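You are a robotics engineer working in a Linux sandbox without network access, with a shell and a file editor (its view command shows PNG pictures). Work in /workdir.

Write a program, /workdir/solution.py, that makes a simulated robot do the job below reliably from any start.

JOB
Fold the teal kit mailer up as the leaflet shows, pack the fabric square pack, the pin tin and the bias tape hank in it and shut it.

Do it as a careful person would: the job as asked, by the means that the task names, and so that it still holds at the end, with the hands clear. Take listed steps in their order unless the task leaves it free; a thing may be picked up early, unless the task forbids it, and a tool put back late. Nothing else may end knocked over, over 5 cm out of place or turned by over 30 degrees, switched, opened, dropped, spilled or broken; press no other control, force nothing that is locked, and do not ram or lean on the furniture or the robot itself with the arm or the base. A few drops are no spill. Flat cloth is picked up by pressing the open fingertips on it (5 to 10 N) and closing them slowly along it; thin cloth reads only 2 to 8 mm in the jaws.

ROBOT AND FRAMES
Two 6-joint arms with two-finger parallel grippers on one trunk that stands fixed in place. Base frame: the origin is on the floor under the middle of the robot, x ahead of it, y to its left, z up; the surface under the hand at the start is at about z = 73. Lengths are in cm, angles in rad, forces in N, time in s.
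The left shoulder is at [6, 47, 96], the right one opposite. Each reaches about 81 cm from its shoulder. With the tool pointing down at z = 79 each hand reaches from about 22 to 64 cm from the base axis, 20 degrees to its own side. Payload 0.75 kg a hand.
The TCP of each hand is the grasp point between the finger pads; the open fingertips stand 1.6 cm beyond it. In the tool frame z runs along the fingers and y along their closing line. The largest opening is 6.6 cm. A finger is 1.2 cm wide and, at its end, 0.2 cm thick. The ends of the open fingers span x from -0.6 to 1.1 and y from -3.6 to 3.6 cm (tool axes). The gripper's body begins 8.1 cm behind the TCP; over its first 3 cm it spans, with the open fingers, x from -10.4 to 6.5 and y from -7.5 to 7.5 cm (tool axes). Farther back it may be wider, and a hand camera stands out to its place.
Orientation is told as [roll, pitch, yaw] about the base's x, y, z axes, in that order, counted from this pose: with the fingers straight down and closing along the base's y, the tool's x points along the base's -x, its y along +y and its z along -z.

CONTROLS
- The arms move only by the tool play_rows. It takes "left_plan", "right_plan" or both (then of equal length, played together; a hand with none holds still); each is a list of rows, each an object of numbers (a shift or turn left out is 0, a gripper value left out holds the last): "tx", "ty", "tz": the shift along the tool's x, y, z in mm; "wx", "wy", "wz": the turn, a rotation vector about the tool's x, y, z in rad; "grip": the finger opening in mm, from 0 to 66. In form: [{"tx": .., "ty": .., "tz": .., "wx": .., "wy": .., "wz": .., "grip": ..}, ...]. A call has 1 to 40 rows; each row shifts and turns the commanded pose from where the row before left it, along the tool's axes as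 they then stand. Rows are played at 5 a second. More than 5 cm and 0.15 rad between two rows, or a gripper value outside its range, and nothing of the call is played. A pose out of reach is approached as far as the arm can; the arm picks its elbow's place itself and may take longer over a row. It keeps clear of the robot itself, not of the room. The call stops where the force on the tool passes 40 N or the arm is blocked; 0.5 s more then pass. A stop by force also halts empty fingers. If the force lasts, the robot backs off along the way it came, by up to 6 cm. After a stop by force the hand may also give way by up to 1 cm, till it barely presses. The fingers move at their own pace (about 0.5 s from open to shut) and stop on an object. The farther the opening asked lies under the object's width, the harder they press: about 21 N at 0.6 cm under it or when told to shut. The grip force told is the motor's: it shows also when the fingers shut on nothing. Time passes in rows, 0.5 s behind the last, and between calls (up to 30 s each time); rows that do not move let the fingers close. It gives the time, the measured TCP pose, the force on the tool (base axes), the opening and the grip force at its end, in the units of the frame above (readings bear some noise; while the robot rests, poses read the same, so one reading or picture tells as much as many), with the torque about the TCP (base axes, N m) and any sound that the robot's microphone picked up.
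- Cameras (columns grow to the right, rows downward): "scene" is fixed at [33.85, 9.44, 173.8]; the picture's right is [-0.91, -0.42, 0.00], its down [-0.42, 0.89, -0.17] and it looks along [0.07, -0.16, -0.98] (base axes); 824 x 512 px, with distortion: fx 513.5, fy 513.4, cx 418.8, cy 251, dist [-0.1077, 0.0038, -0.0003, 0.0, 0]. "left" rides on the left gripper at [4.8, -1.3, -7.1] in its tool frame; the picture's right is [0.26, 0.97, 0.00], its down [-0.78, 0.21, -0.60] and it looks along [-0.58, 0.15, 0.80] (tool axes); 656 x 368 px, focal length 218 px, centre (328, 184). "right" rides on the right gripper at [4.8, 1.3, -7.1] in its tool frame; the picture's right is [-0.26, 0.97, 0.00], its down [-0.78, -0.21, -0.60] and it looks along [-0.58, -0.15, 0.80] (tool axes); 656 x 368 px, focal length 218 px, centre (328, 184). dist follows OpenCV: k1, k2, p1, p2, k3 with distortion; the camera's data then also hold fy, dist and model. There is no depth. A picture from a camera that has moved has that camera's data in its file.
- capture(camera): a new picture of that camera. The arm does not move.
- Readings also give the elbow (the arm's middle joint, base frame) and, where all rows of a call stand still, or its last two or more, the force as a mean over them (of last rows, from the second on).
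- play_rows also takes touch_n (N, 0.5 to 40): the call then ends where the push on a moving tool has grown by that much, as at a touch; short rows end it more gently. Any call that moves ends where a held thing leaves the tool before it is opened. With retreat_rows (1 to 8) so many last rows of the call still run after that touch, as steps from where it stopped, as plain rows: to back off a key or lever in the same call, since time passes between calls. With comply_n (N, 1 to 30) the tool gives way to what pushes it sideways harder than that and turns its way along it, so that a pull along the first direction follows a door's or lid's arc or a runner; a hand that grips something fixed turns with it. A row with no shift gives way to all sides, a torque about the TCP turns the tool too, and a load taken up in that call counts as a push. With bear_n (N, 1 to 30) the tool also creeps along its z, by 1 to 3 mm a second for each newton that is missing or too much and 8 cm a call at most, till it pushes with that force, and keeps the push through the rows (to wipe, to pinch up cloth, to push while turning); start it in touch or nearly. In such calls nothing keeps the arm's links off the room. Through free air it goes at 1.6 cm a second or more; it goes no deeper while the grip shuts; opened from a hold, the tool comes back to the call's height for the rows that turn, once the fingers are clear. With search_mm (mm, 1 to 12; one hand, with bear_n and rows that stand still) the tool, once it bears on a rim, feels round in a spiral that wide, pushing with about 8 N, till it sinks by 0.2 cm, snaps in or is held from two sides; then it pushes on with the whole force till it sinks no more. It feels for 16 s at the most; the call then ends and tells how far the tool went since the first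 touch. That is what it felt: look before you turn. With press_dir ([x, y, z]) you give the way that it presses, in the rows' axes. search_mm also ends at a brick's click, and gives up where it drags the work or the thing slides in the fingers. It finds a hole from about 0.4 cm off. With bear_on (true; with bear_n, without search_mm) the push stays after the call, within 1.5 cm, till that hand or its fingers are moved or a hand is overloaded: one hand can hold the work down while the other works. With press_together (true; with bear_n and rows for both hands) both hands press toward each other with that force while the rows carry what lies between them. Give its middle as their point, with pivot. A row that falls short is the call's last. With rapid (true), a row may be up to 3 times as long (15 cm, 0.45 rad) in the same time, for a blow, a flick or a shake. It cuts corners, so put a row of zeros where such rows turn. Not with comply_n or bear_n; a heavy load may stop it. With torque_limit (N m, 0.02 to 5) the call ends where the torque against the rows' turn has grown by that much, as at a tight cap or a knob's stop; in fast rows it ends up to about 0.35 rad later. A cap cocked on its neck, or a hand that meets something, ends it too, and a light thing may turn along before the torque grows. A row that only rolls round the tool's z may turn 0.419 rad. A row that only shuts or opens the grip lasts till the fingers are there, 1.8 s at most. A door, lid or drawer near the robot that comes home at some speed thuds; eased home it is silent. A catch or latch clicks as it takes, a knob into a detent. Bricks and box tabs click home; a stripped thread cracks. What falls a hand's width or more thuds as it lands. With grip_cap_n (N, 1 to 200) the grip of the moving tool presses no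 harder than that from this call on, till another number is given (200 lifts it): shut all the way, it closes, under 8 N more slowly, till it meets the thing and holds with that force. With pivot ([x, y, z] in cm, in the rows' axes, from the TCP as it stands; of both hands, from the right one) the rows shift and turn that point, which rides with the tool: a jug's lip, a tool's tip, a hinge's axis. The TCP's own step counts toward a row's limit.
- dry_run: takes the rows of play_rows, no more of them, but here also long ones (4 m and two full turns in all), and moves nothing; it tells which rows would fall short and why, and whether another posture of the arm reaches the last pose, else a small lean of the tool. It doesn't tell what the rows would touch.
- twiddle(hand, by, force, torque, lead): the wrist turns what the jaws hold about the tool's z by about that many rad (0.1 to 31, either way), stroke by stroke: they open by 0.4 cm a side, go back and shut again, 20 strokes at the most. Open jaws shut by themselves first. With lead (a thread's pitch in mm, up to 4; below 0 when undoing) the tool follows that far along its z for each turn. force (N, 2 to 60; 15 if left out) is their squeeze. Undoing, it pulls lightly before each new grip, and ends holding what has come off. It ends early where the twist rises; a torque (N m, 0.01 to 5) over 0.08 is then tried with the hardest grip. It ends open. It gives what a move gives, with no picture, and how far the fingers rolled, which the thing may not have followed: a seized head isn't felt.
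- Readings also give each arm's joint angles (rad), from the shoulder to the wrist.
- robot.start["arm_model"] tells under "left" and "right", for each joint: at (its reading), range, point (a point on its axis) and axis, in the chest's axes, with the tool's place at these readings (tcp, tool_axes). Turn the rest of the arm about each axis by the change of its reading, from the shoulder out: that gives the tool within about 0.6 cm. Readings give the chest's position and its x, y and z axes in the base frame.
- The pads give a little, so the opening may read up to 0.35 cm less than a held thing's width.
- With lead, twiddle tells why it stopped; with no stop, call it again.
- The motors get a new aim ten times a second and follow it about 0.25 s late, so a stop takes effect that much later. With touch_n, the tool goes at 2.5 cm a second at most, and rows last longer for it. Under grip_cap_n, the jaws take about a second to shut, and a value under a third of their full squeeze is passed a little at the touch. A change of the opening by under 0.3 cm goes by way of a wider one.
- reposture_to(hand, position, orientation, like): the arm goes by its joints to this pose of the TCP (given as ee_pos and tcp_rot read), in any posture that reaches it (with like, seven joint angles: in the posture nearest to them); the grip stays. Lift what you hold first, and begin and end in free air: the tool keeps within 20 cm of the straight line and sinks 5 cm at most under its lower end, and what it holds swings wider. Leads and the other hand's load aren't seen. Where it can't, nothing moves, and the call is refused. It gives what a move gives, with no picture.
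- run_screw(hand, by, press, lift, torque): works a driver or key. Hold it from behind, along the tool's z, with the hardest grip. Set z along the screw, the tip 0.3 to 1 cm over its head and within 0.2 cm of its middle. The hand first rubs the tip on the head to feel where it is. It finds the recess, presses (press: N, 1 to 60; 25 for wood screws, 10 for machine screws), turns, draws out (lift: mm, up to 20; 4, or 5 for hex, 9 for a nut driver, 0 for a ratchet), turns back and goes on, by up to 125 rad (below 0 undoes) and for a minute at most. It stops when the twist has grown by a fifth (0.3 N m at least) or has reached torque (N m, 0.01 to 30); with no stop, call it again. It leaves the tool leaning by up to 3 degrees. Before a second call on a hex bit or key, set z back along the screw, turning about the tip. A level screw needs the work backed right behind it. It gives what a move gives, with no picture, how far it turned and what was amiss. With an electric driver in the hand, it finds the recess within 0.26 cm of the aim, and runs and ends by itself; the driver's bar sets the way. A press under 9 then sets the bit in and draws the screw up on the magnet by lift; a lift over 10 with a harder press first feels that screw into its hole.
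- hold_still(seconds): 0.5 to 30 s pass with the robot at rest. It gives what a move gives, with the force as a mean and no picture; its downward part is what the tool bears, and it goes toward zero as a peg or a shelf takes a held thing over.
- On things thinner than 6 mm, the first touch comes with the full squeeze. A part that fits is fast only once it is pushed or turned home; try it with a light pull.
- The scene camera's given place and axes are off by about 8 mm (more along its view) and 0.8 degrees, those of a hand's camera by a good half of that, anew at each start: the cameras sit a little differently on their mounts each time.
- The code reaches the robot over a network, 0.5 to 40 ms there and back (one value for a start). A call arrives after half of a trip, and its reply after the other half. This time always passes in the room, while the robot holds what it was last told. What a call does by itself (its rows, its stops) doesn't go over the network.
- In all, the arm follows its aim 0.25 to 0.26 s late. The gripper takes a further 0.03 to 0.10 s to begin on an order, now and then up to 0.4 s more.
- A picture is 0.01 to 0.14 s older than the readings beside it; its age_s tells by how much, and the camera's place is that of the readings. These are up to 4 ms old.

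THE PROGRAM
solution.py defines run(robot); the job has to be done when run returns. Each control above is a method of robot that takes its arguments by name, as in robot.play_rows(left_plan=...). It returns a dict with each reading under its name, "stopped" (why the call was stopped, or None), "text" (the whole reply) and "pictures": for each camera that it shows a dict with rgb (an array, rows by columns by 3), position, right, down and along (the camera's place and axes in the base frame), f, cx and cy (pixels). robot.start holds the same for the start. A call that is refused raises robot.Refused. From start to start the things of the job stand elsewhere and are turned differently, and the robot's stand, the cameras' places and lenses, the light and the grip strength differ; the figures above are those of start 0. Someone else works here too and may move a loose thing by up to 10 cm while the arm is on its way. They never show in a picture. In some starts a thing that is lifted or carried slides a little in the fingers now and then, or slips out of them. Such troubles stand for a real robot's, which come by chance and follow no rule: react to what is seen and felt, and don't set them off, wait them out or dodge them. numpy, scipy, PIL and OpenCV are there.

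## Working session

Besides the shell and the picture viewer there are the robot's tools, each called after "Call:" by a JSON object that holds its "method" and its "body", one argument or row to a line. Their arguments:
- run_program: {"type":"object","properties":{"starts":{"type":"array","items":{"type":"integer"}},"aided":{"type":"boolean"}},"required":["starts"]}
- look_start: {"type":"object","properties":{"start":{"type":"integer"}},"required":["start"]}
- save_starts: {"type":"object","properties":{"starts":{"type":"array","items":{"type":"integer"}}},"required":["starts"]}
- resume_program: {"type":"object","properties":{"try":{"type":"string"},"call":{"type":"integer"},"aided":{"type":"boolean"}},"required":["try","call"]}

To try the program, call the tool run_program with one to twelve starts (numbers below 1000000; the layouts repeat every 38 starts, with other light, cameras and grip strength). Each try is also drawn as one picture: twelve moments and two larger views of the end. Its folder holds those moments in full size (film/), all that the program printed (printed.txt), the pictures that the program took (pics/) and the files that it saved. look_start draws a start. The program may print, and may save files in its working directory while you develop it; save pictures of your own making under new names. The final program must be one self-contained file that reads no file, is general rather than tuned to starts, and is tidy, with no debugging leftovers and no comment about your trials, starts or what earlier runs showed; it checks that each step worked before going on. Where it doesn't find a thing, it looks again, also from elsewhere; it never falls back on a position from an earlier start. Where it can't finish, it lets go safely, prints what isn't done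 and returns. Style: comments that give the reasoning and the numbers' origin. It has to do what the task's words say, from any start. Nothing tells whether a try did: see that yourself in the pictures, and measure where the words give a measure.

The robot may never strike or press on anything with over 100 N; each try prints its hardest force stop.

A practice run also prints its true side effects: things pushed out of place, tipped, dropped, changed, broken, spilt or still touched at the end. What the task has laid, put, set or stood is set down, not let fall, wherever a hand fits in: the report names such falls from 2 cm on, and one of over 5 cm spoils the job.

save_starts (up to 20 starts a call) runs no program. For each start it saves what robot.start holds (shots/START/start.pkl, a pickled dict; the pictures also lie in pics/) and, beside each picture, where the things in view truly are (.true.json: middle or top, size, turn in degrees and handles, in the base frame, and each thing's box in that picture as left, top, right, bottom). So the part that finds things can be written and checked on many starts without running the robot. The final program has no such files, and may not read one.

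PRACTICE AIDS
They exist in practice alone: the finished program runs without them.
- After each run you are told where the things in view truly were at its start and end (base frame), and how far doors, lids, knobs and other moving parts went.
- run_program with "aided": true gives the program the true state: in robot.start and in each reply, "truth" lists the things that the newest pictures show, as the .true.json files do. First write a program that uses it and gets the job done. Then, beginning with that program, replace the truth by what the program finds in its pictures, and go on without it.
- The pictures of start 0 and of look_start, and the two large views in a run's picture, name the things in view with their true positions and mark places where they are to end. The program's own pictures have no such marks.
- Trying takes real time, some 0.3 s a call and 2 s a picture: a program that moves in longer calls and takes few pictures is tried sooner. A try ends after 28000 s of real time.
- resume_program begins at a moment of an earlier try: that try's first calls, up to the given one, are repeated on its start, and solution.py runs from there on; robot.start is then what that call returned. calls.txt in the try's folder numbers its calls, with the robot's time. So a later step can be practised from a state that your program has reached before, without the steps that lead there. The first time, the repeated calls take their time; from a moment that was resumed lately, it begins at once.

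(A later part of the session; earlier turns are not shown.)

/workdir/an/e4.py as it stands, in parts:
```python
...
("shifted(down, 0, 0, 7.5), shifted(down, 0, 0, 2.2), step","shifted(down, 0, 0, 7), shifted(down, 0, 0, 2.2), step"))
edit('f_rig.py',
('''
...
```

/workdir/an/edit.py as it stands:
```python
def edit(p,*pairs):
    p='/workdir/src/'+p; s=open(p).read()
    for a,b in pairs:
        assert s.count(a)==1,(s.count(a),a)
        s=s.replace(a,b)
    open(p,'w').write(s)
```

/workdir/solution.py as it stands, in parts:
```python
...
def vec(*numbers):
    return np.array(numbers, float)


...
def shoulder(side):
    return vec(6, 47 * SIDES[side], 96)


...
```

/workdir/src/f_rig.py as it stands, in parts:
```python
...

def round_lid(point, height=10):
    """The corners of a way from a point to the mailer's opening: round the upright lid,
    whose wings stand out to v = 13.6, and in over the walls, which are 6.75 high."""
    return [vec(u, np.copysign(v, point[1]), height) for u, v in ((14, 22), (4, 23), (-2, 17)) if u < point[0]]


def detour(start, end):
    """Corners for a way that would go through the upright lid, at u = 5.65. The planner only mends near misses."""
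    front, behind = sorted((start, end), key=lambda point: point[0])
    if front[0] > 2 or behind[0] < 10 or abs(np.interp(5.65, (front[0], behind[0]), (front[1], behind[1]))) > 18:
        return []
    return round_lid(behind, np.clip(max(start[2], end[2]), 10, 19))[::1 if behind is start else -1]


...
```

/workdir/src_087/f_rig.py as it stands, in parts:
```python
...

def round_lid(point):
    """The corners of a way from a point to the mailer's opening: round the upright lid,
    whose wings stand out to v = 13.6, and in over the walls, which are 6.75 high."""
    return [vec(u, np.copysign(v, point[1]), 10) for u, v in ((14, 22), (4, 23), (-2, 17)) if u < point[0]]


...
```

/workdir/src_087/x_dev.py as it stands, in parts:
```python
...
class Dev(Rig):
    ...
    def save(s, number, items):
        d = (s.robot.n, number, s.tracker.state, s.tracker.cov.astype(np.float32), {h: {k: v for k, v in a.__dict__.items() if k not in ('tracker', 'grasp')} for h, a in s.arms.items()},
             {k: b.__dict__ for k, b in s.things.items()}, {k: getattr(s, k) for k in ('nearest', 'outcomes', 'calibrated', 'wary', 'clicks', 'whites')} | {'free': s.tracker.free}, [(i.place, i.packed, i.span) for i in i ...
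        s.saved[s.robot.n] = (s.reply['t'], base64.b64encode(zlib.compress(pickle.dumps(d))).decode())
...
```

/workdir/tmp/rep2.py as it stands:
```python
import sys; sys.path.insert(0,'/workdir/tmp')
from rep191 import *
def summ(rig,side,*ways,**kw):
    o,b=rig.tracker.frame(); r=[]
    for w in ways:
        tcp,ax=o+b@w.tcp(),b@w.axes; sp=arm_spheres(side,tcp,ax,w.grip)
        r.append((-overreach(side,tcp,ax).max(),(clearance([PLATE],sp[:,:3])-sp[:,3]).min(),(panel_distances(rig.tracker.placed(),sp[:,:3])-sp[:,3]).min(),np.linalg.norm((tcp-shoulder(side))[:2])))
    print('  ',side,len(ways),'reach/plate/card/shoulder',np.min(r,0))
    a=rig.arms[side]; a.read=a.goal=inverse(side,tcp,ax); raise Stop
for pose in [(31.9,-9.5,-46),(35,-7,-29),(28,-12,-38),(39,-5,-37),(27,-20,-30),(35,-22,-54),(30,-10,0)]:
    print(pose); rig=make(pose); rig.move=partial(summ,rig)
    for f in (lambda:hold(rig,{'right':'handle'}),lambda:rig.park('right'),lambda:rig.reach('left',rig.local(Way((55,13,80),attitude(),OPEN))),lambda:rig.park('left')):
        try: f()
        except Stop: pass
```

```bash
cd /workdir/an; python - <<'E'
from edit import edit
edit('f_rig.py',
('def round_lid(point, height=10):','def round_lid(point):'),
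('np.copysign(v, point[1]), height)','np.copysign(v, point[1]), 10)'),
('''The planner only mends near misses."""
''','''The planner only mends near misses.
    A hand that is high behind the lid, whose top is at 22.7, goes over it: the way round lies too near its shoulder."""
'''),
('''    return round_lid(behind, np.clip(max(start[2], end[2]), 10, 19))[::1 if behind is start else -1]
''','''    return [vec(*front[:2], 24)] if behind[2] > 18 else round_lid(behind)[::1 if behind is start else -1]
'''))
E
cd /workdir; python build.py final; awk 'length>125{print FNR": "$0}' solution.py; python tmp/rep2.py; python -m pyflakes solution.py 2>&1 | head
```

```text
(31.9, -9.5, -46)
   right 20 reach/plate/card/shoulder [ 4.5  2.8  2.5 22.3]
   right 20 reach/plate/card/shoulder [ 4.9  2.7  4.  22.7]
   left 18 reach/plate/card/shoulder [-2.  15.1 12.  22.4]
   left 18 reach/plate/card/shoulder [-0.  15.2 12.1 22.8]
(35, -7, -29)
   right 16 reach/plate/card/shoulder [ 4.7  5.2  2.5 22.3]
   right 16 reach/plate/card/shoulder [ 5.2  5.1  4.1 22.7]
   left 18 reach/plate/card/shoulder [-2.  15.1  6.3 22.4]
   left 18 reach/plate/card/shoulder [-0.  15.2  6.3 22.8]
(28, -12, -38)
   right 19 reach/plate/card/shoulder [ 3.6 -0.5  2.5 22.3]
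   right 19 reach/plate/card/shoulder [ 4.1  0.3  4.1 22.7]
   left 18 reach/plate/card/shoulder [-2.  15.1 15.3 22.4]
   left 18 reach/plate/card/shoulder [-0.  15.2 15.3 22.8]
(39, -5, -37)
   right 17 reach/plate/card/shoulder [ 5.2  8.8  2.5 22.3]
   right 17 reach/plate/card/shoulder [ 5.5  8.6  3.7 22.7]
   left 18 reach/plate/card/shoulder [-2.  15.1  3.2 22.4]
   left 18 reach/plate/card/shoulder [-0.  15.2  4.  22.8]
(27, -20, -30)
   right 17 reach/plate/card/shoulder [ 2.4 -1.2  2.5 22.1]
   right 17 reach/plate/card/shoulder [ 3.1  0.5  4.1 22.5]
   left 18 reach/plate/card/shoulder [-2.  15.1 21.5 22.4]
   left 18 reach/plate/card/shoulder [-0.  15.2 21.5 22.8]
(35, -22, -54)
   right 16 reach/plate/card/shoulder [ 3.1  5.8  2.5 22.3]
   right 17 reach/plate/card/shoulder [ 3.7  6.   4.1 22.7]
   left 18 reach/plate/card/shoulder [-2.  15.1 22.1 22.4]
   left 18 reach/plate/card/shoulder [-0.1 15.2 22.1 22.8]
(30, -10, 0)
   right 15 reach/plate/card/shoulder [ 3.7  2.   2.5 22.4]
   right 15 reach/plate/card/shoulder [ 4.3  1.6  4.1 22.7]
   left 18 reach/plate/card/shoulder [-2.  15.1 13.9 22.4]
   left 18 reach/plate/card/shoulder [-0.  15.2 14.  22.8]
python3.13: No module named pyflakes
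```

```bash
cd /workdir; cp -r src src_088; cp solution.py tmp/solution_088.py; cp runs/087_start223/solution.py tmp/solution_087.py; ls runs | grep -E "start2(2[4-9]|3[0-9])"
```

```text
(no output)
```

Call:
{"method": "run_program", "body": {
  "starts": [224,225,226,227]
}}

```text
start 224: the program ran to its end; ended at 1367 s after 590 calls; force stops 0; side effects: kit squares was dropped, not set down; fabric square pack was let fall 10 cm into its place; picture: runs/088_start224/film.png
truly, at the start (base frame, cm): teal kit mailer middle [36.7, -13.9, 73.1], turned -93.0 degrees; fabric square pack middle [41.4, 16.6, 74.2], turned 25.0 degrees; teal kit mailer inside top [37.1, -13.9, 73.3], turned -93.0 degrees; pin tin middle [39.0, 24.0, 74.2], turned 16.0 degrees; bias tape hank middle [35.6, 30.8, 74.2], turned 24.0 degrees; notions tray middle [38.7, 23.6, 73.6], turned 21.0 degrees; teal kit mailer left inner wall middle [37.8, 5.5, 73.1], turned to 0.0 degrees (shut 90.0, open 0.0); teal kit mailer left wall top middle [37.6, 2.1, 73.1], turned to 0.0 degrees (shut 90.0, open 0.0); teal kit mailer front wall middle [28.0, -13.3, 73.1], turned to 0.0 degrees (shut 90.0, open 0.0); teal kit mailer left front ear middle [28.7, -1.9, 73.1], turned to -0.0 degrees (shut 90.0, open 0.0); teal kit mailer left outer wall middle [37.4, -1.4, 73.1], turned to -0.0 degrees (shut 90.0, open 0.0); teal kit mailer left back ear middle [46.0, -2.9, 73.1], turned to 0.0 degrees (shut 90.0, open 0.0); teal kit mailer right front ear middle [27.4, -24.8, 73.1], turned to -0.0 degrees (shut 90.0, open 0.0); teal kit mailer back wall middle [45.5, -14.4, 73.1], turned to -0.0 degrees (shut 90.0, open 0.0); teal kit mailer right outer wall middle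 [36.0, -26.3, 73.1], turned to -0.0 degrees (shut 90.0, open 0.0); teal kit mailer right wall top middle [35.8, -29.8, 73.1], turned to 0.0 degrees (shut 90.0, open 0.0)
truly, at the end (base frame, cm): teal kit mailer middle [36.3, -5.1, 73.1], turned -111.0 degrees; fabric square pack middle [41.5, 18.9, 75.9], turned 19.0 degrees; teal kit mailer inside top [36.7, -5.2, 73.3], turned -111.0 degrees; pin tin middle [38.0, 24.6, 74.2], turned 17.0 degrees; bias tape hank middle [34.3, 31.8, 74.2], turned 25.0 degrees; teal kit mailer right lid wing middle [37.6, -16.8, 85.0], turned to 2.6 degrees (shut 90.0, open 0.0); notions tray middle [37.5, 24.8, 73.6], turned 22.0 degrees; teal kit mailer right wall top middle [33.1, -13.5, 79.5], turned to 79.9 degrees (shut 90.0, open 0.0); teal kit mailer right outer wall middle [33.0, -13.8, 76.3], turned to 89.6 degrees (shut 90.0, open 0.0); teal kit mailer right inner wall middle [33.3, -13.2, 76.5], turned to 99.4 degrees (shut 90.0, open 0.0); teal kit mailer tuck flap middle [41.3, -7.0, 93.2], turned to 0.2 degrees (shut 90.0, open 0.0); teal kit mailer lid middle [41.4, -7.0, 84.9], turned to 0.1 degrees (shut 90.0, open 0.0); padded mailer middle [62.2, -49.8, 73.7], turned 175.0 degrees; teal kit mailer back wall middle [41.6, -7.1, 76.3], turned to 91.0 degrees (shut 90.0, open 0.0); teal kit mailer front wall middle [31.0, -3.1, 76.3], turned to 89.0 degrees (shut 90.0, open 0.0); mailer flap middle [60.8, -66.1, 75.5], turned to -0.0 degrees (shut 0.0, open 135.0)
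truly, parts that move: teal kit mailer left inner wall turns from 90 (shut) to 0 (open) degrees: 0 at the start, -1.4 to 111.3 on the way, 99 at the end; teal kit mailer left wall top turns from 90 (shut) to 0 (open) degrees: 0 at the start, -3.7 to 97.9 on the way, 80.3 at the end; teal kit mailer front wall turns from 90 (shut) to 0 (open) degrees: 0 at the start, 0 to 144.3 on the way, 89 at the end; teal kit mailer left front ear turns from 90 (shut) to 0 (open) degrees: -0 at the start, -17.6 to 142.6 on the way, 89.5 at the end; teal kit mailer left outer wall turns from 90 (shut) to 0 (open) degrees: -0 at the start, -3.6 to 90.4 on the way, 89.6 at the end; teal kit mailer left back ear turns from 90 (shut) to 0 (open) degrees: 0 at the start, -6.1 to 136.8 on the way, 89.5 at the end; teal kit mailer right front ear turns from 90 (shut) to 0 (open) degrees: -0 at the start, -17.6 to 140.7 on the way, 89.5 at the end; teal kit mailer back wall turns from 90 (shut) to 0 (open) degrees: -0 at the start, -0.1 to 91.2 on the way, 91 at the end
Setback: the mailer has moved
Setback: the fabric square pack has slipped out
Setback: the fabric square pack is not to be seen
Setback: the fabric square pack is not to be seen
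Setback: the fabric square pack is not where it was
Setback: the fabric square pack is not to be seen
Setback: the fabric square pack is not to be seen
Setback: the fabric square pack is not to be seen
Setback: the fabric square pack is not to be seen
Setback: the fabric square pack is not to be seen
Not done: pack the fabric square pack; pack the pin tin; pack the bias tape hank; shut the lid

start 225: the program ran to its end; ended at 1308 s after 514 calls; force stops 0; side effects: none; picture: runs/088_start225/film.png
truly, at the start (base frame, cm): teal kit mailer middle [33.0, -15.5, 73.1], turned -60.0 degrees; fabric square pack middle [32.9, 18.0, 74.2], turned -83.0 degrees; teal kit mailer inside top [33.3, -15.3, 73.3], turned -60.0 degrees; pin tin middle [40.8, 18.0, 74.2], turned -92.0 degrees; bias tape hank middle [48.2, 19.0, 74.2], turned -84.0 degrees; teal kit mailer back wall middle [40.6, -11.1, 73.1], turned to -0.0 degrees (shut 90.0, open 0.0); teal kit mailer front wall middle [25.4, -19.9, 73.1], turned to 0.0 degrees (shut 90.0, open 0.0); teal kit mailer left outer wall middle [26.7, -4.7, 73.1], turned to -0.0 degrees (shut 90.0, open 0.0); notions tray middle [40.4, 18.4, 73.6], turned -87.0 degrees; teal kit mailer left back ear middle [34.7, -1.2, 73.1], turned to 0.0 degrees (shut 90.0, open 0.0); teal kit mailer left front ear middle [19.7, -9.9, 73.1], turned to -0.0 degrees (shut 90.0, open 0.0); teal kit mailer left wall top middle [25.0, -1.7, 73.1], turned to 0.0 degrees (shut 90.0, open 0.0); teal kit mailer right outer wall middle [39.2, -26.3, 73.1], turned to -0.0 degrees (shut 90.0, open 0.0); teal kit mailer right back ear middle [46.2, -21.1, 73.1], turned to 0.0 degrees (shut 90.0, open 0.0); teal kit mailer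 right front ear middle [31.2, -29.8, 73.1], turned to -0.0 degrees (shut 90.0, open 0.0); teal kit mailer lid middle [48.1, -6.8, 73.1], turned to -0.0 degrees (shut 90.0, open 0.0)
truly, at the end (base frame, cm): teal kit mailer middle [34.4, -3.5, 73.2], turned -85.0 degrees; teal kit mailer right wall top middle [35.2, -12.5, 79.5], turned to 80.2 degrees (shut 90.0, open 0.0); notions tray middle [40.5, 18.5, 73.6], turned -88.0 degrees; teal kit mailer right outer wall middle [35.3, -12.8, 76.3], turned to 89.6 degrees (shut 90.0, open 0.0); padded mailer middle [56.2, -54.7, 73.7], turned -94.0 degrees; teal kit mailer right inner wall middle [35.2, -12.1, 76.5], turned to 99.1 degrees (shut 90.0, open 0.0); teal kit mailer left wall top middle [33.6, 5.4, 79.4], turned to 95.0 degrees (shut 90.0, open 0.0); teal kit mailer left outer wall middle [33.5, 5.8, 76.3], turned to 89.6 degrees (shut 90.0, open 0.0); teal kit mailer left inner wall middle [33.6, 5.1, 76.3], turned to 85.2 degrees (shut 90.0, open 0.0); teal kit mailer lid middle [34.4, -3.5, 79.2], turned to 91.2 degrees (shut 90.0, open 0.0); teal kit mailer front wall middle [28.7, -4.1, 76.3], turned to 89.1 degrees (shut 90.0, open 0.0); teal kit mailer tuck flap middle [29.0, -4.0, 76.2], turned to 88.4 degrees (shut 90.0, open 0.0)
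truly, parts that move: teal kit mailer back wall turns from 90 (shut) to 0 (open) degrees: -0 at the start, -0.1 to 91.2 on the way, 91.2 at the end; teal kit mailer front wall turns from 90 (shut) to 0 (open) degrees: 0 at the start, 0 to 146.5 on the way, 89.1 at the end; teal kit mailer left outer wall turns from 90 (shut) to 0 (open) degrees: -0 at the start, -2.2 to 90.5 on the way, 89.6 at the end; teal kit mailer left back ear turns from 90 (shut) to 0 (open) degrees: 0 at the start, -6.7 to 137 on the way, 89.5 at the end; teal kit mailer left front ear turns from 90 (shut) to 0 (open) degrees: -0 at the start, -23.5 to 144.2 on the way, 89.5 at the end; teal kit mailer left wall top turns from 90 (shut) to 0 (open) degrees: 0 at the start, -3.6 to 98.1 on the way, 95 at the end; teal kit mailer right outer wall turns from 90 (shut) to 0 (open) degrees: -0 at the start, -0.2 to 90.4 on the way, 89.6 at the end; teal kit mailer right back ear turns from 90 (shut) to 0 (open) degrees: 0 at the start, -1 to 134.5 on the way, 89.5 at the end
The mailer is folded, packed and shut.

start 226: the program ran to its end; ended at 1335 s after 537 calls; force stops 2, the hardest at 57 N; side effects: kit pins was dropped, not set down; picture: runs/088_start226/film.png
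truly, at the start (base frame, cm): teal kit mailer middle [32.3, -18.3, 73.1], turned -78.0 degrees; fabric square pack middle [48.8, 5.1, 74.2], turned -5.0 degrees; teal kit mailer inside top [32.7, -18.2, 73.3], turned -78.0 degrees; pin tin middle [50.5, 12.8, 74.2], turned -14.0 degrees; bias tape hank middle [51.0, 20.3, 74.2], turned -6.0 degrees; teal kit mailer back wall middle [40.9, -16.5, 73.1], turned to -0.0 degrees (shut 90.0, open 0.0); teal kit mailer right outer wall middle [34.9, -30.6, 73.1], turned to -0.0 degrees (shut 90.0, open 0.0); teal kit mailer right back ear middle [43.2, -27.8, 73.1], turned to 0.0 degrees (shut 90.0, open 0.0); teal kit mailer right wall top middle [35.6, -34.0, 73.1], turned to 0.0 degrees (shut 90.0, open 0.0); teal kit mailer front wall middle [23.7, -20.2, 73.1], turned to 0.0 degrees (shut 90.0, open 0.0); teal kit mailer right front ear middle [26.2, -31.4, 73.1], turned to -0.0 degrees (shut 90.0, open 0.0); teal kit mailer lid middle [49.3, -14.7, 73.1], turned to -0.0 degrees (shut 90.0, open 0.0); teal kit mailer left inner wall middle [28.2, 0.7, 73.1], turned to 0.0 degrees (shut 90.0, open 0.0); teal kit mailer right lid wing middle [51.6, -25.0, 73.1], turned to 0.0 degrees (shut 90.0, open 0.0); teal kit mailer right inner wall middle [36.3, -37.3, 73.1], turned to 0.0 degrees (shut 90.0, open 0.0); teal kit mailer left back ear middle [38.3, -5.3, 73.1], turned to 0.0 degrees (shut 90.0, open 0.0)
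truly, at the end (base frame, cm): teal kit mailer middle [37.9, -27.1, 78.7], turned -128.0 degrees; pin tin middle [44.5, -7.6, 73.8], turned -24.0 degrees; bias tape hank middle [51.0, 20.3, 74.2], turned -6.0 degrees; teal kit mailer right outer wall middle [29.7, -32.5, 79.2], turned to 89.6 degrees (shut 90.0, open 0.0); teal kit mailer right lid wing middle [23.9, -29.5, 81.4], turned to -3.6 degrees (shut 90.0, open 0.0); teal kit mailer back wall middle [36.1, -25.6, 84.7], turned to 90.4 degrees (shut 90.0, open 0.0); teal kit mailer lid middle [30.4, -21.3, 81.4], turned to 50.7 degrees (shut 90.0, open 0.0); teal kit mailer front wall middle [34.9, -24.7, 73.6], turned to 90.3 degrees (shut 90.0, open 0.0); teal kit mailer left outer wall middle [41.2, -17.7, 79.2], turned to 89.6 degrees (shut 90.0, open 0.0); teal kit mailer tuck flap middle [25.9, -17.8, 75.4], turned to 9.4 degrees (shut 90.0, open 0.0); teal kit mailer left lid wing middle [36.5, -12.7, 81.8], turned to -15.1 degrees (shut 90.0, open 0.0); padded mailer middle [65.7, -53.6, 73.7], turned -89.0 degrees
truly, parts that move: teal kit mailer back wall turns from 90 (shut) to 0 (open) degrees: -0 at the start, -0.1 to 91.2 on the way, 90.4 at the end; teal kit mailer right outer wall turns from 90 (shut) to 0 (open) degrees: -0 at the start, -0.1 to 90.4 on the way, 89.6 at the end; teal kit mailer right back ear turns from 90 (shut) to 0 (open) degrees: 0 at the start, -1.1 to 140.5 on the way, 89.5 at the end; teal kit mailer right wall top turns from 90 (shut) to 0 (open) degrees: 0 at the start, -3.3 to 98 on the way, 94.9 at the end; teal kit mailer front wall turns from 90 (shut) to 0 (open) degrees: 0 at the start, 0 to 148.4 on the way, 90.3 at the end; teal kit mailer right front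 ear turns from 90 (shut) to 0 (open) degrees: -0 at the start, -27.8 to 138 on the way, 89.5 at the end; teal kit mailer lid turns from 90 (shut) to 0 (open) degrees: -0 at the start, -7.9 to 88.8 on the way, 50.7 at the end; teal kit mailer left inner wall turns from 90 (shut) to 0 (open) degrees: 0 at the start, -5.7 to 111.1 on the way, 90.6 at the end
Setback: stopped in row 1 (left hand): the force on the tool passed its limit at 46 N (the readings are from after the stop); the commanded pose is now the measured one
Setback: the right hand has no hold of the front wall
Setback: the mailer has moved
Setback: the mailer has moved
Setback: the mailer has moved
Setback: the right hand has no hold of the front wall
Setback: a pose is out of reach
Setback: stopped in row 6 (right hand): the force on the tool passed its limit at 57 N (the readings are from after the stop); the commanded pose is now the measured one
Setback: the mailer has moved
Setback: the right hand has no hold of the front wall
Not done: pack the pin tin; pack the bias tape hank; shut the lid

start 227: the program ran to its end; ended at 1267 s after 487 calls; force stops 0; side effects: none; picture: runs/088_start227/film.png
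truly, at the start (base frame, cm): teal kit mailer middle [27.7, -20.2, 73.1], turned -77.0 degrees; fabric square pack middle [31.6, 7.6, 74.2], turned -31.0 degrees; teal kit mailer inside top [28.1, -20.1, 73.3], turned -77.0 degrees; pin tin middle [36.4, 13.7, 74.2], turned -40.0 degrees; bias tape hank middle [40.1, 20.2, 74.2], turned -32.0 degrees; notions tray middle [35.9, 13.7, 73.6], turned -35.0 degrees; teal kit mailer left lid wing middle [42.3, -5.9, 73.1], turned to 0.0 degrees (shut 90.0, open 0.0); teal kit mailer left back ear middle [33.5, -7.0, 73.1], turned to 0.0 degrees (shut 90.0, open 0.0); teal kit mailer right back ear middle [38.8, -29.4, 73.1], turned to 0.0 degrees (shut 90.0, open 0.0); teal kit mailer left inner wall middle [23.3, -1.3, 73.1], turned to 0.0 degrees (shut 90.0, open 0.0); teal kit mailer right lid wing middle [47.2, -26.4, 73.1], turned to 0.0 degrees (shut 90.0, open 0.0); teal kit mailer back wall middle [36.3, -18.1, 73.1], turned to -0.0 degrees (shut 90.0, open 0.0); teal kit mailer left wall top middle [24.1, -4.6, 73.1], turned to 0.0 degrees (shut 90.0, open 0.0); teal kit mailer lid middle [44.7, -16.2, 73.1], turned to -0.0 degrees (shut 90.0, open 0.0); teal kit mailer right outer wall middle [30.6, -32.3, 73.1], turned to -0.0 degrees (shut 90.0, open 0.0); teal kit mailer right wall top middle [31.4, -35.7, 73.1], turned to 0.0 degrees (shut 90.0, open 0.0)
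truly, at the end (base frame, cm): teal kit mailer right wall top middle [44.0, -15.2, 79.5], turned to 80.6 degrees (shut 90.0, open 0.0); teal kit mailer right outer wall middle [44.0, -15.6, 76.3], turned to 89.6 degrees (shut 90.0, open 0.0); notions tray middle [35.3, 13.9, 73.6], turned -39.0 degrees; teal kit mailer right inner wall middle [43.9, -14.9, 76.5], turned to 98.6 degrees (shut 90.0, open 0.0); padded mailer middle [56.8, -57.8, 73.7], turned -85.0 degrees; teal kit mailer front wall middle [36.5, -7.6, 76.3], turned to 89.1 degrees (shut 90.0, open 0.0); teal kit mailer tuck flap middle [36.8, -7.5, 76.2], turned to 88.4 degrees (shut 90.0, open 0.0); teal kit mailer lid middle [42.1, -6.4, 79.2], turned to 91.2 degrees (shut 90.0, open 0.0)
truly, parts that move: teal kit mailer left lid wing turns from 90 (shut) to 0 (open) degrees: 0 at the start, -0.9 to 94.3 on the way, 87.9 at the end; teal kit mailer left back ear turns from 90 (shut) to 0 (open) degrees: 0 at the start, -6.3 to 134 on the way, 89.5 at the end; teal kit mailer right back ear turns from 90 (shut) to 0 (open) degrees: 0 at the start, -1.1 to 135.8 on the way, 89.5 at the end; teal kit mailer left inner wall turns from 90 (shut) to 0 (open) degrees: 0 at the start, -2.1 to 111.3 on the way, 92.4 at the end; teal kit mailer right lid wing turns from 90 (shut) to 0 (open) degrees: 0 at the start, -10.8 to 95.2 on the way, 89 at the end; teal kit mailer back wall turns from 90 (shut) to 0 (open) degrees: -0 at the start, -0.1 to 91.2 on the way, 91.2 at the end; teal kit mailer left wall top turns from 90 (shut) to 0 (open) degrees: 0 at the start, -3.5 to 98.5 on the way, 88 at the end; teal kit mailer lid turns from 90 (shut) to 0 (open) degrees: -0 at the start, -9 to 91.2 on the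 way, 91.2 at the end
The mailer is folded, packed and shut.
```

```bash
cd /workdir; python -c "
from PIL import Image
import glob,os
for s,n in ((226,0),(224,0)):
    print(s,' '.join(os.path.basename(f)[:-4] for f in sorted(glob.glob(f'runs/088_start{s}/pics/*.png')) if int(os.path.basename(f)[:3])>375))
"; sed -n 360,440p runs/088_start226/calls.txt | tr '\n' ';'
```

```text
226 388_scene 389_left 392_scene 394_right 397_scene 398_right 401_scene 402_right 405_scene 406_right 411_left 418_scene 419_left 420_left 426_left 429_scene 431_left 437_scene 438_left 446_scene 448_left 449_scene 451_scene 453_right 461_scene 463_left 464_scene 466_scene 468_right 471_scene 472_right 479_scene 481_left 482_scene 484_scene 486_right 493_scene 495_left 496_scene 498_scene 500_right 507_scene 509_left 510_scene 512_scene 514_right 522_scene 524_left 526_left 527_scene 529_scene 537_scene 539_left 540_scene 542_scene 544_right 552_scene 553_scene 554_scene 556_right 563_scene 564_scene 565_scene 567_right
224 379_left 382_left 397_scene 398_left 401_scene 403_right 406_scene 407_right 410_scene 411_right 416_left 423_scene 424_left 435_scene 436_scene 437_scene 439_left 450_scene 451_scene 452_scene 454_left 456_left 458_left 461_right 463_right 465_right 472_scene 473_scene 474_scene 476_left 478_left 480_left 483_right 485_right 487_right 494_scene 495_scene 496_scene 498_left 500_left 502_left 505_right 507_right 509_right 511_right 518_scene 519_scene 520_scene 522_left 524_left 526_left 529_right 531_right 533_right 540_scene 541_scene 542_scene 544_left 546_left 548_left 551_right 553_right 555_right 562_scene 563_scene 564_scene 566_left 568_left 570_left 573_right 575_right 577_right 584_scene 585_scene 586_scene 588_left 590_left 592_left 595_right 597_right 599_right 606_scene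 607_scene 608_scene 610_left 612_left 614_left 617_right 619_right 621_right
360 938.5 s capture;361 938.6 s capture;362 939.5 s play_rows;363 945.0 s play_rows;364 945.0 s capture;365 945.0 s capture;366 945.9 s play_rows;367 951.1 s play_rows;368 951.1 s capture;369 951.2 s capture;370 952.1 s play_rows;371 958.4 s play_rows;372 965.5 s play_rows;373 972.5 s play_rows;374 972.5 s capture;375 973.9 s play_rows;376 975.2 s play_rows;377 976.8 s play_rows;378 978.1 s play_rows;379 986.9 s play_rows;380 989.1 s play_rows;381 989.1 s capture;382 989.1 s capture;383 989.4 s capture;384 991.1 s play_rows;385 992.2 s play_rows;386 993.1 s play_rows;387 993.9 s play_rows;388 997.2 s play_rows;389 997.2 s capture;390 1006.0 s play_rows;391 1006.9 s play_rows;392 1006.9 s capture;393 1018.2 s play_rows;394 1018.2 s capture;395 1019.7 s play_rows;396 1021.0 s play_rows;397 1022.5 s play_rows;398 1023.9 s play_rows;399 1031.8 s play_rows;400 1031.9 s capture;401 1031.9 s capture;402 1033.1 s play_rows;403 1033.8 s play_rows;404 1036.1 s play_rows;405 1036.8 s play_rows;406 1038.6 s play_rows;407 1046.4 s play_rows;408 1047.9 s play_rows;409 1047.9 s capture;410 1052.3 s play_rows;411 1052.4 s capture;412 1052.6 s capture;413 1056.9 s play_rows;414 1057.0 s capture;415 1067.3 s play_rows;416 1067.3 s capture;417 1070.8 s play_rows;418 1071.5 s play_rows;419 1073.2 s play_rows;420 1074.0 s play_rows;421 1075.7 s play_rows;422 1077.2 s play_rows;423 1084.6 s play_rows;424 1084.6 s capture;425 1089.0 s play_rows;426 1089.0 s capture;427 1089.3 s capture;428 1093.6 s play_rows;429 1093.6 s capture;430 1103.9 s play_rows;431 1103.9 s capture;432 1107.7 s play_rows;433 1115.0 s play_rows;434 1115.1 s capture;435 1115.1 s capture;436 1116.1 s play_rows;437 1117.8 s play_rows;438 1118.6 s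 play_rows;439 1121.1 s play_rows;440 1122.7 s play_rows;
```

View /workdir/runs/088_start226/film.png

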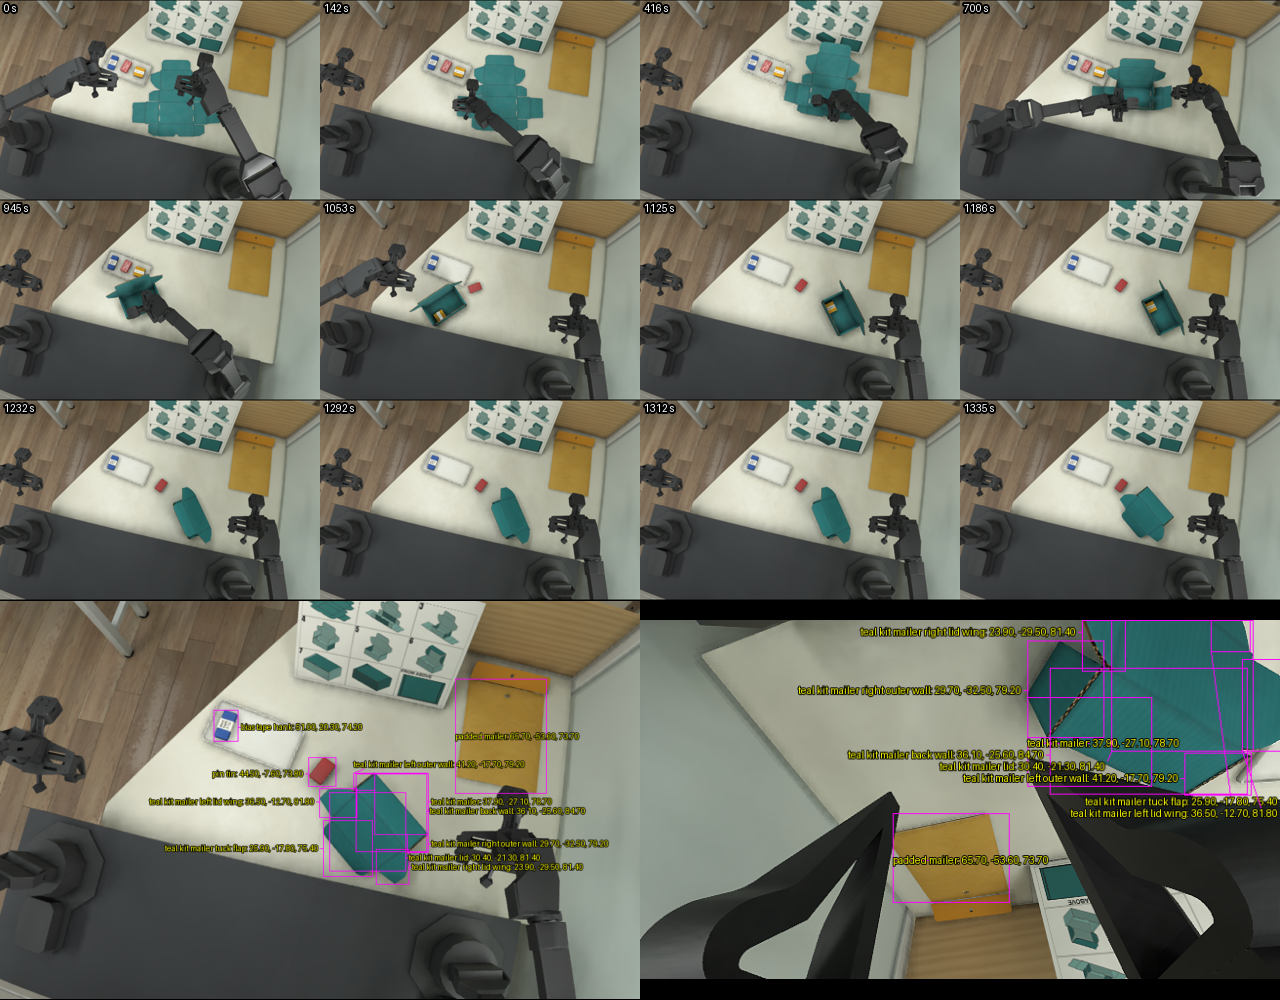

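View /workdir/runs/088_start224/film.png

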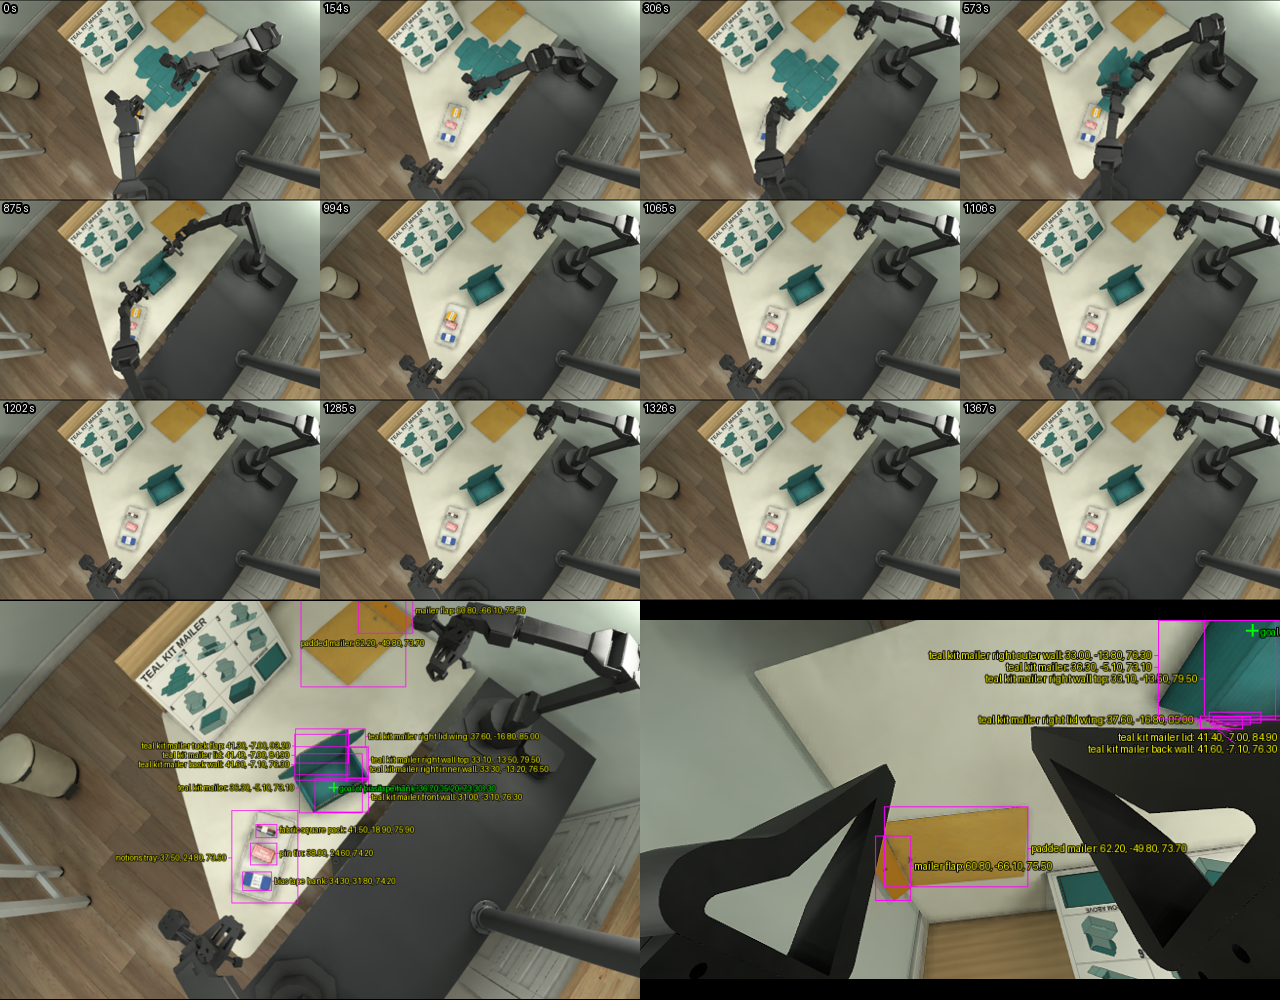

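```bash
cd /workdir; cmp solution.py runs/088_start227/solution.py && echo same; grep -c "open(\|truth\|pickle" solution.py; python -c "
from PIL import Image
W=Image.new('RGB',(1280,1200))
for i,s in enumerate((225,227)): W.paste(Image.open(f'runs/088_start{s}/film.png').crop((0,0,1280,600)),(0,600*i))
W.save('tmp/m3.png')"
```

```text
same
0
```

View /workdir/tmp/m3.png

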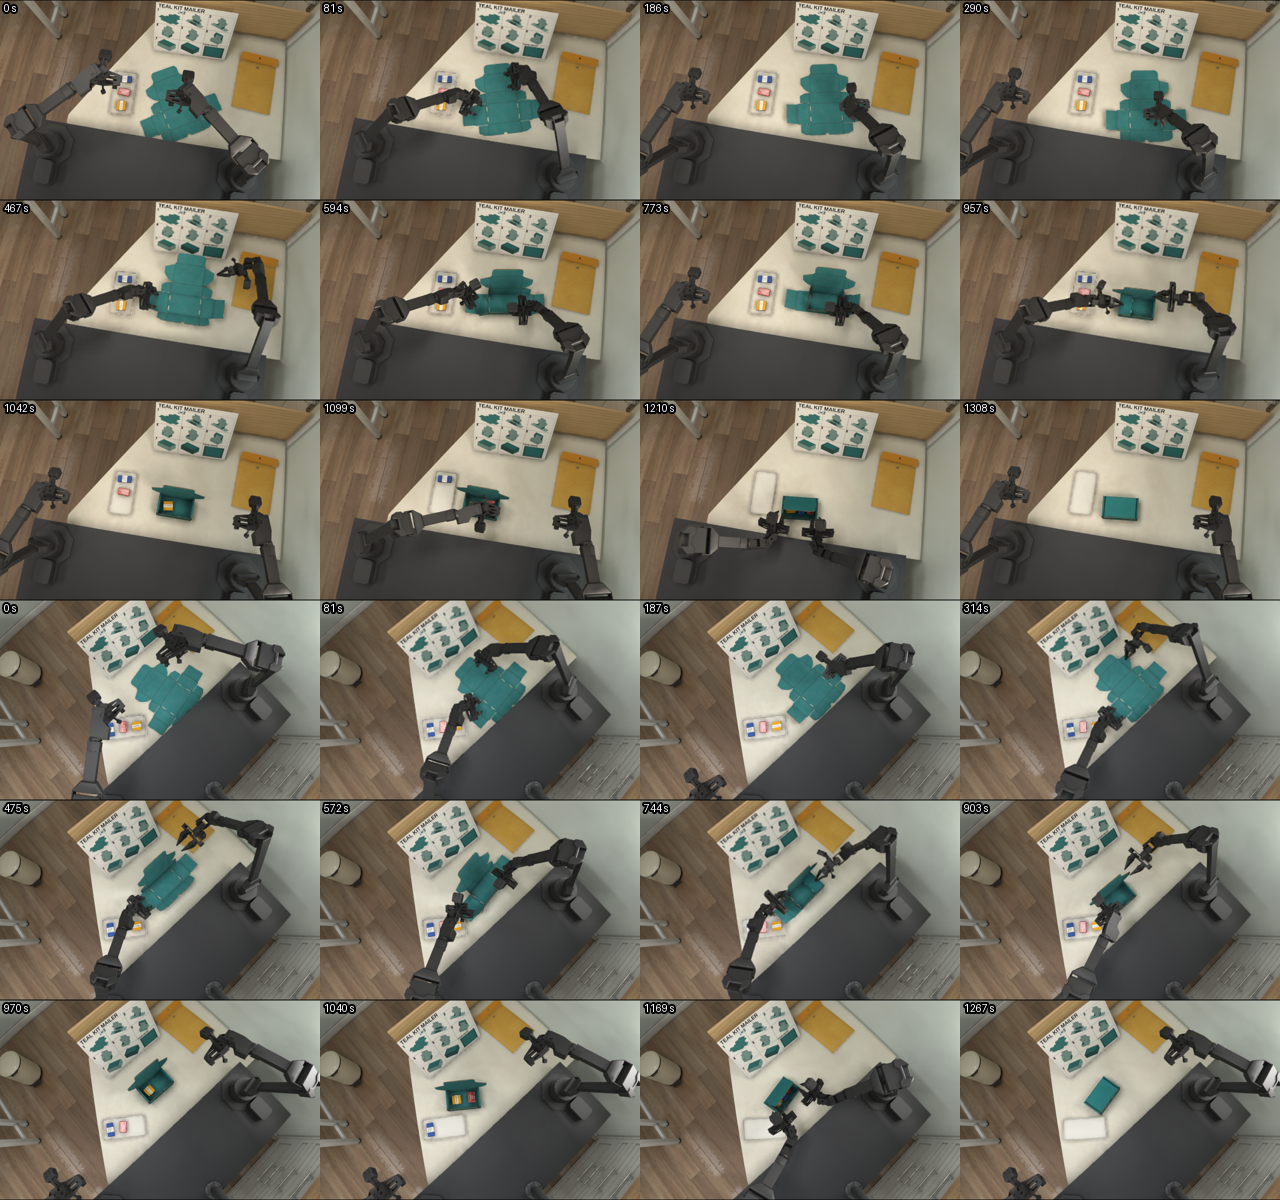

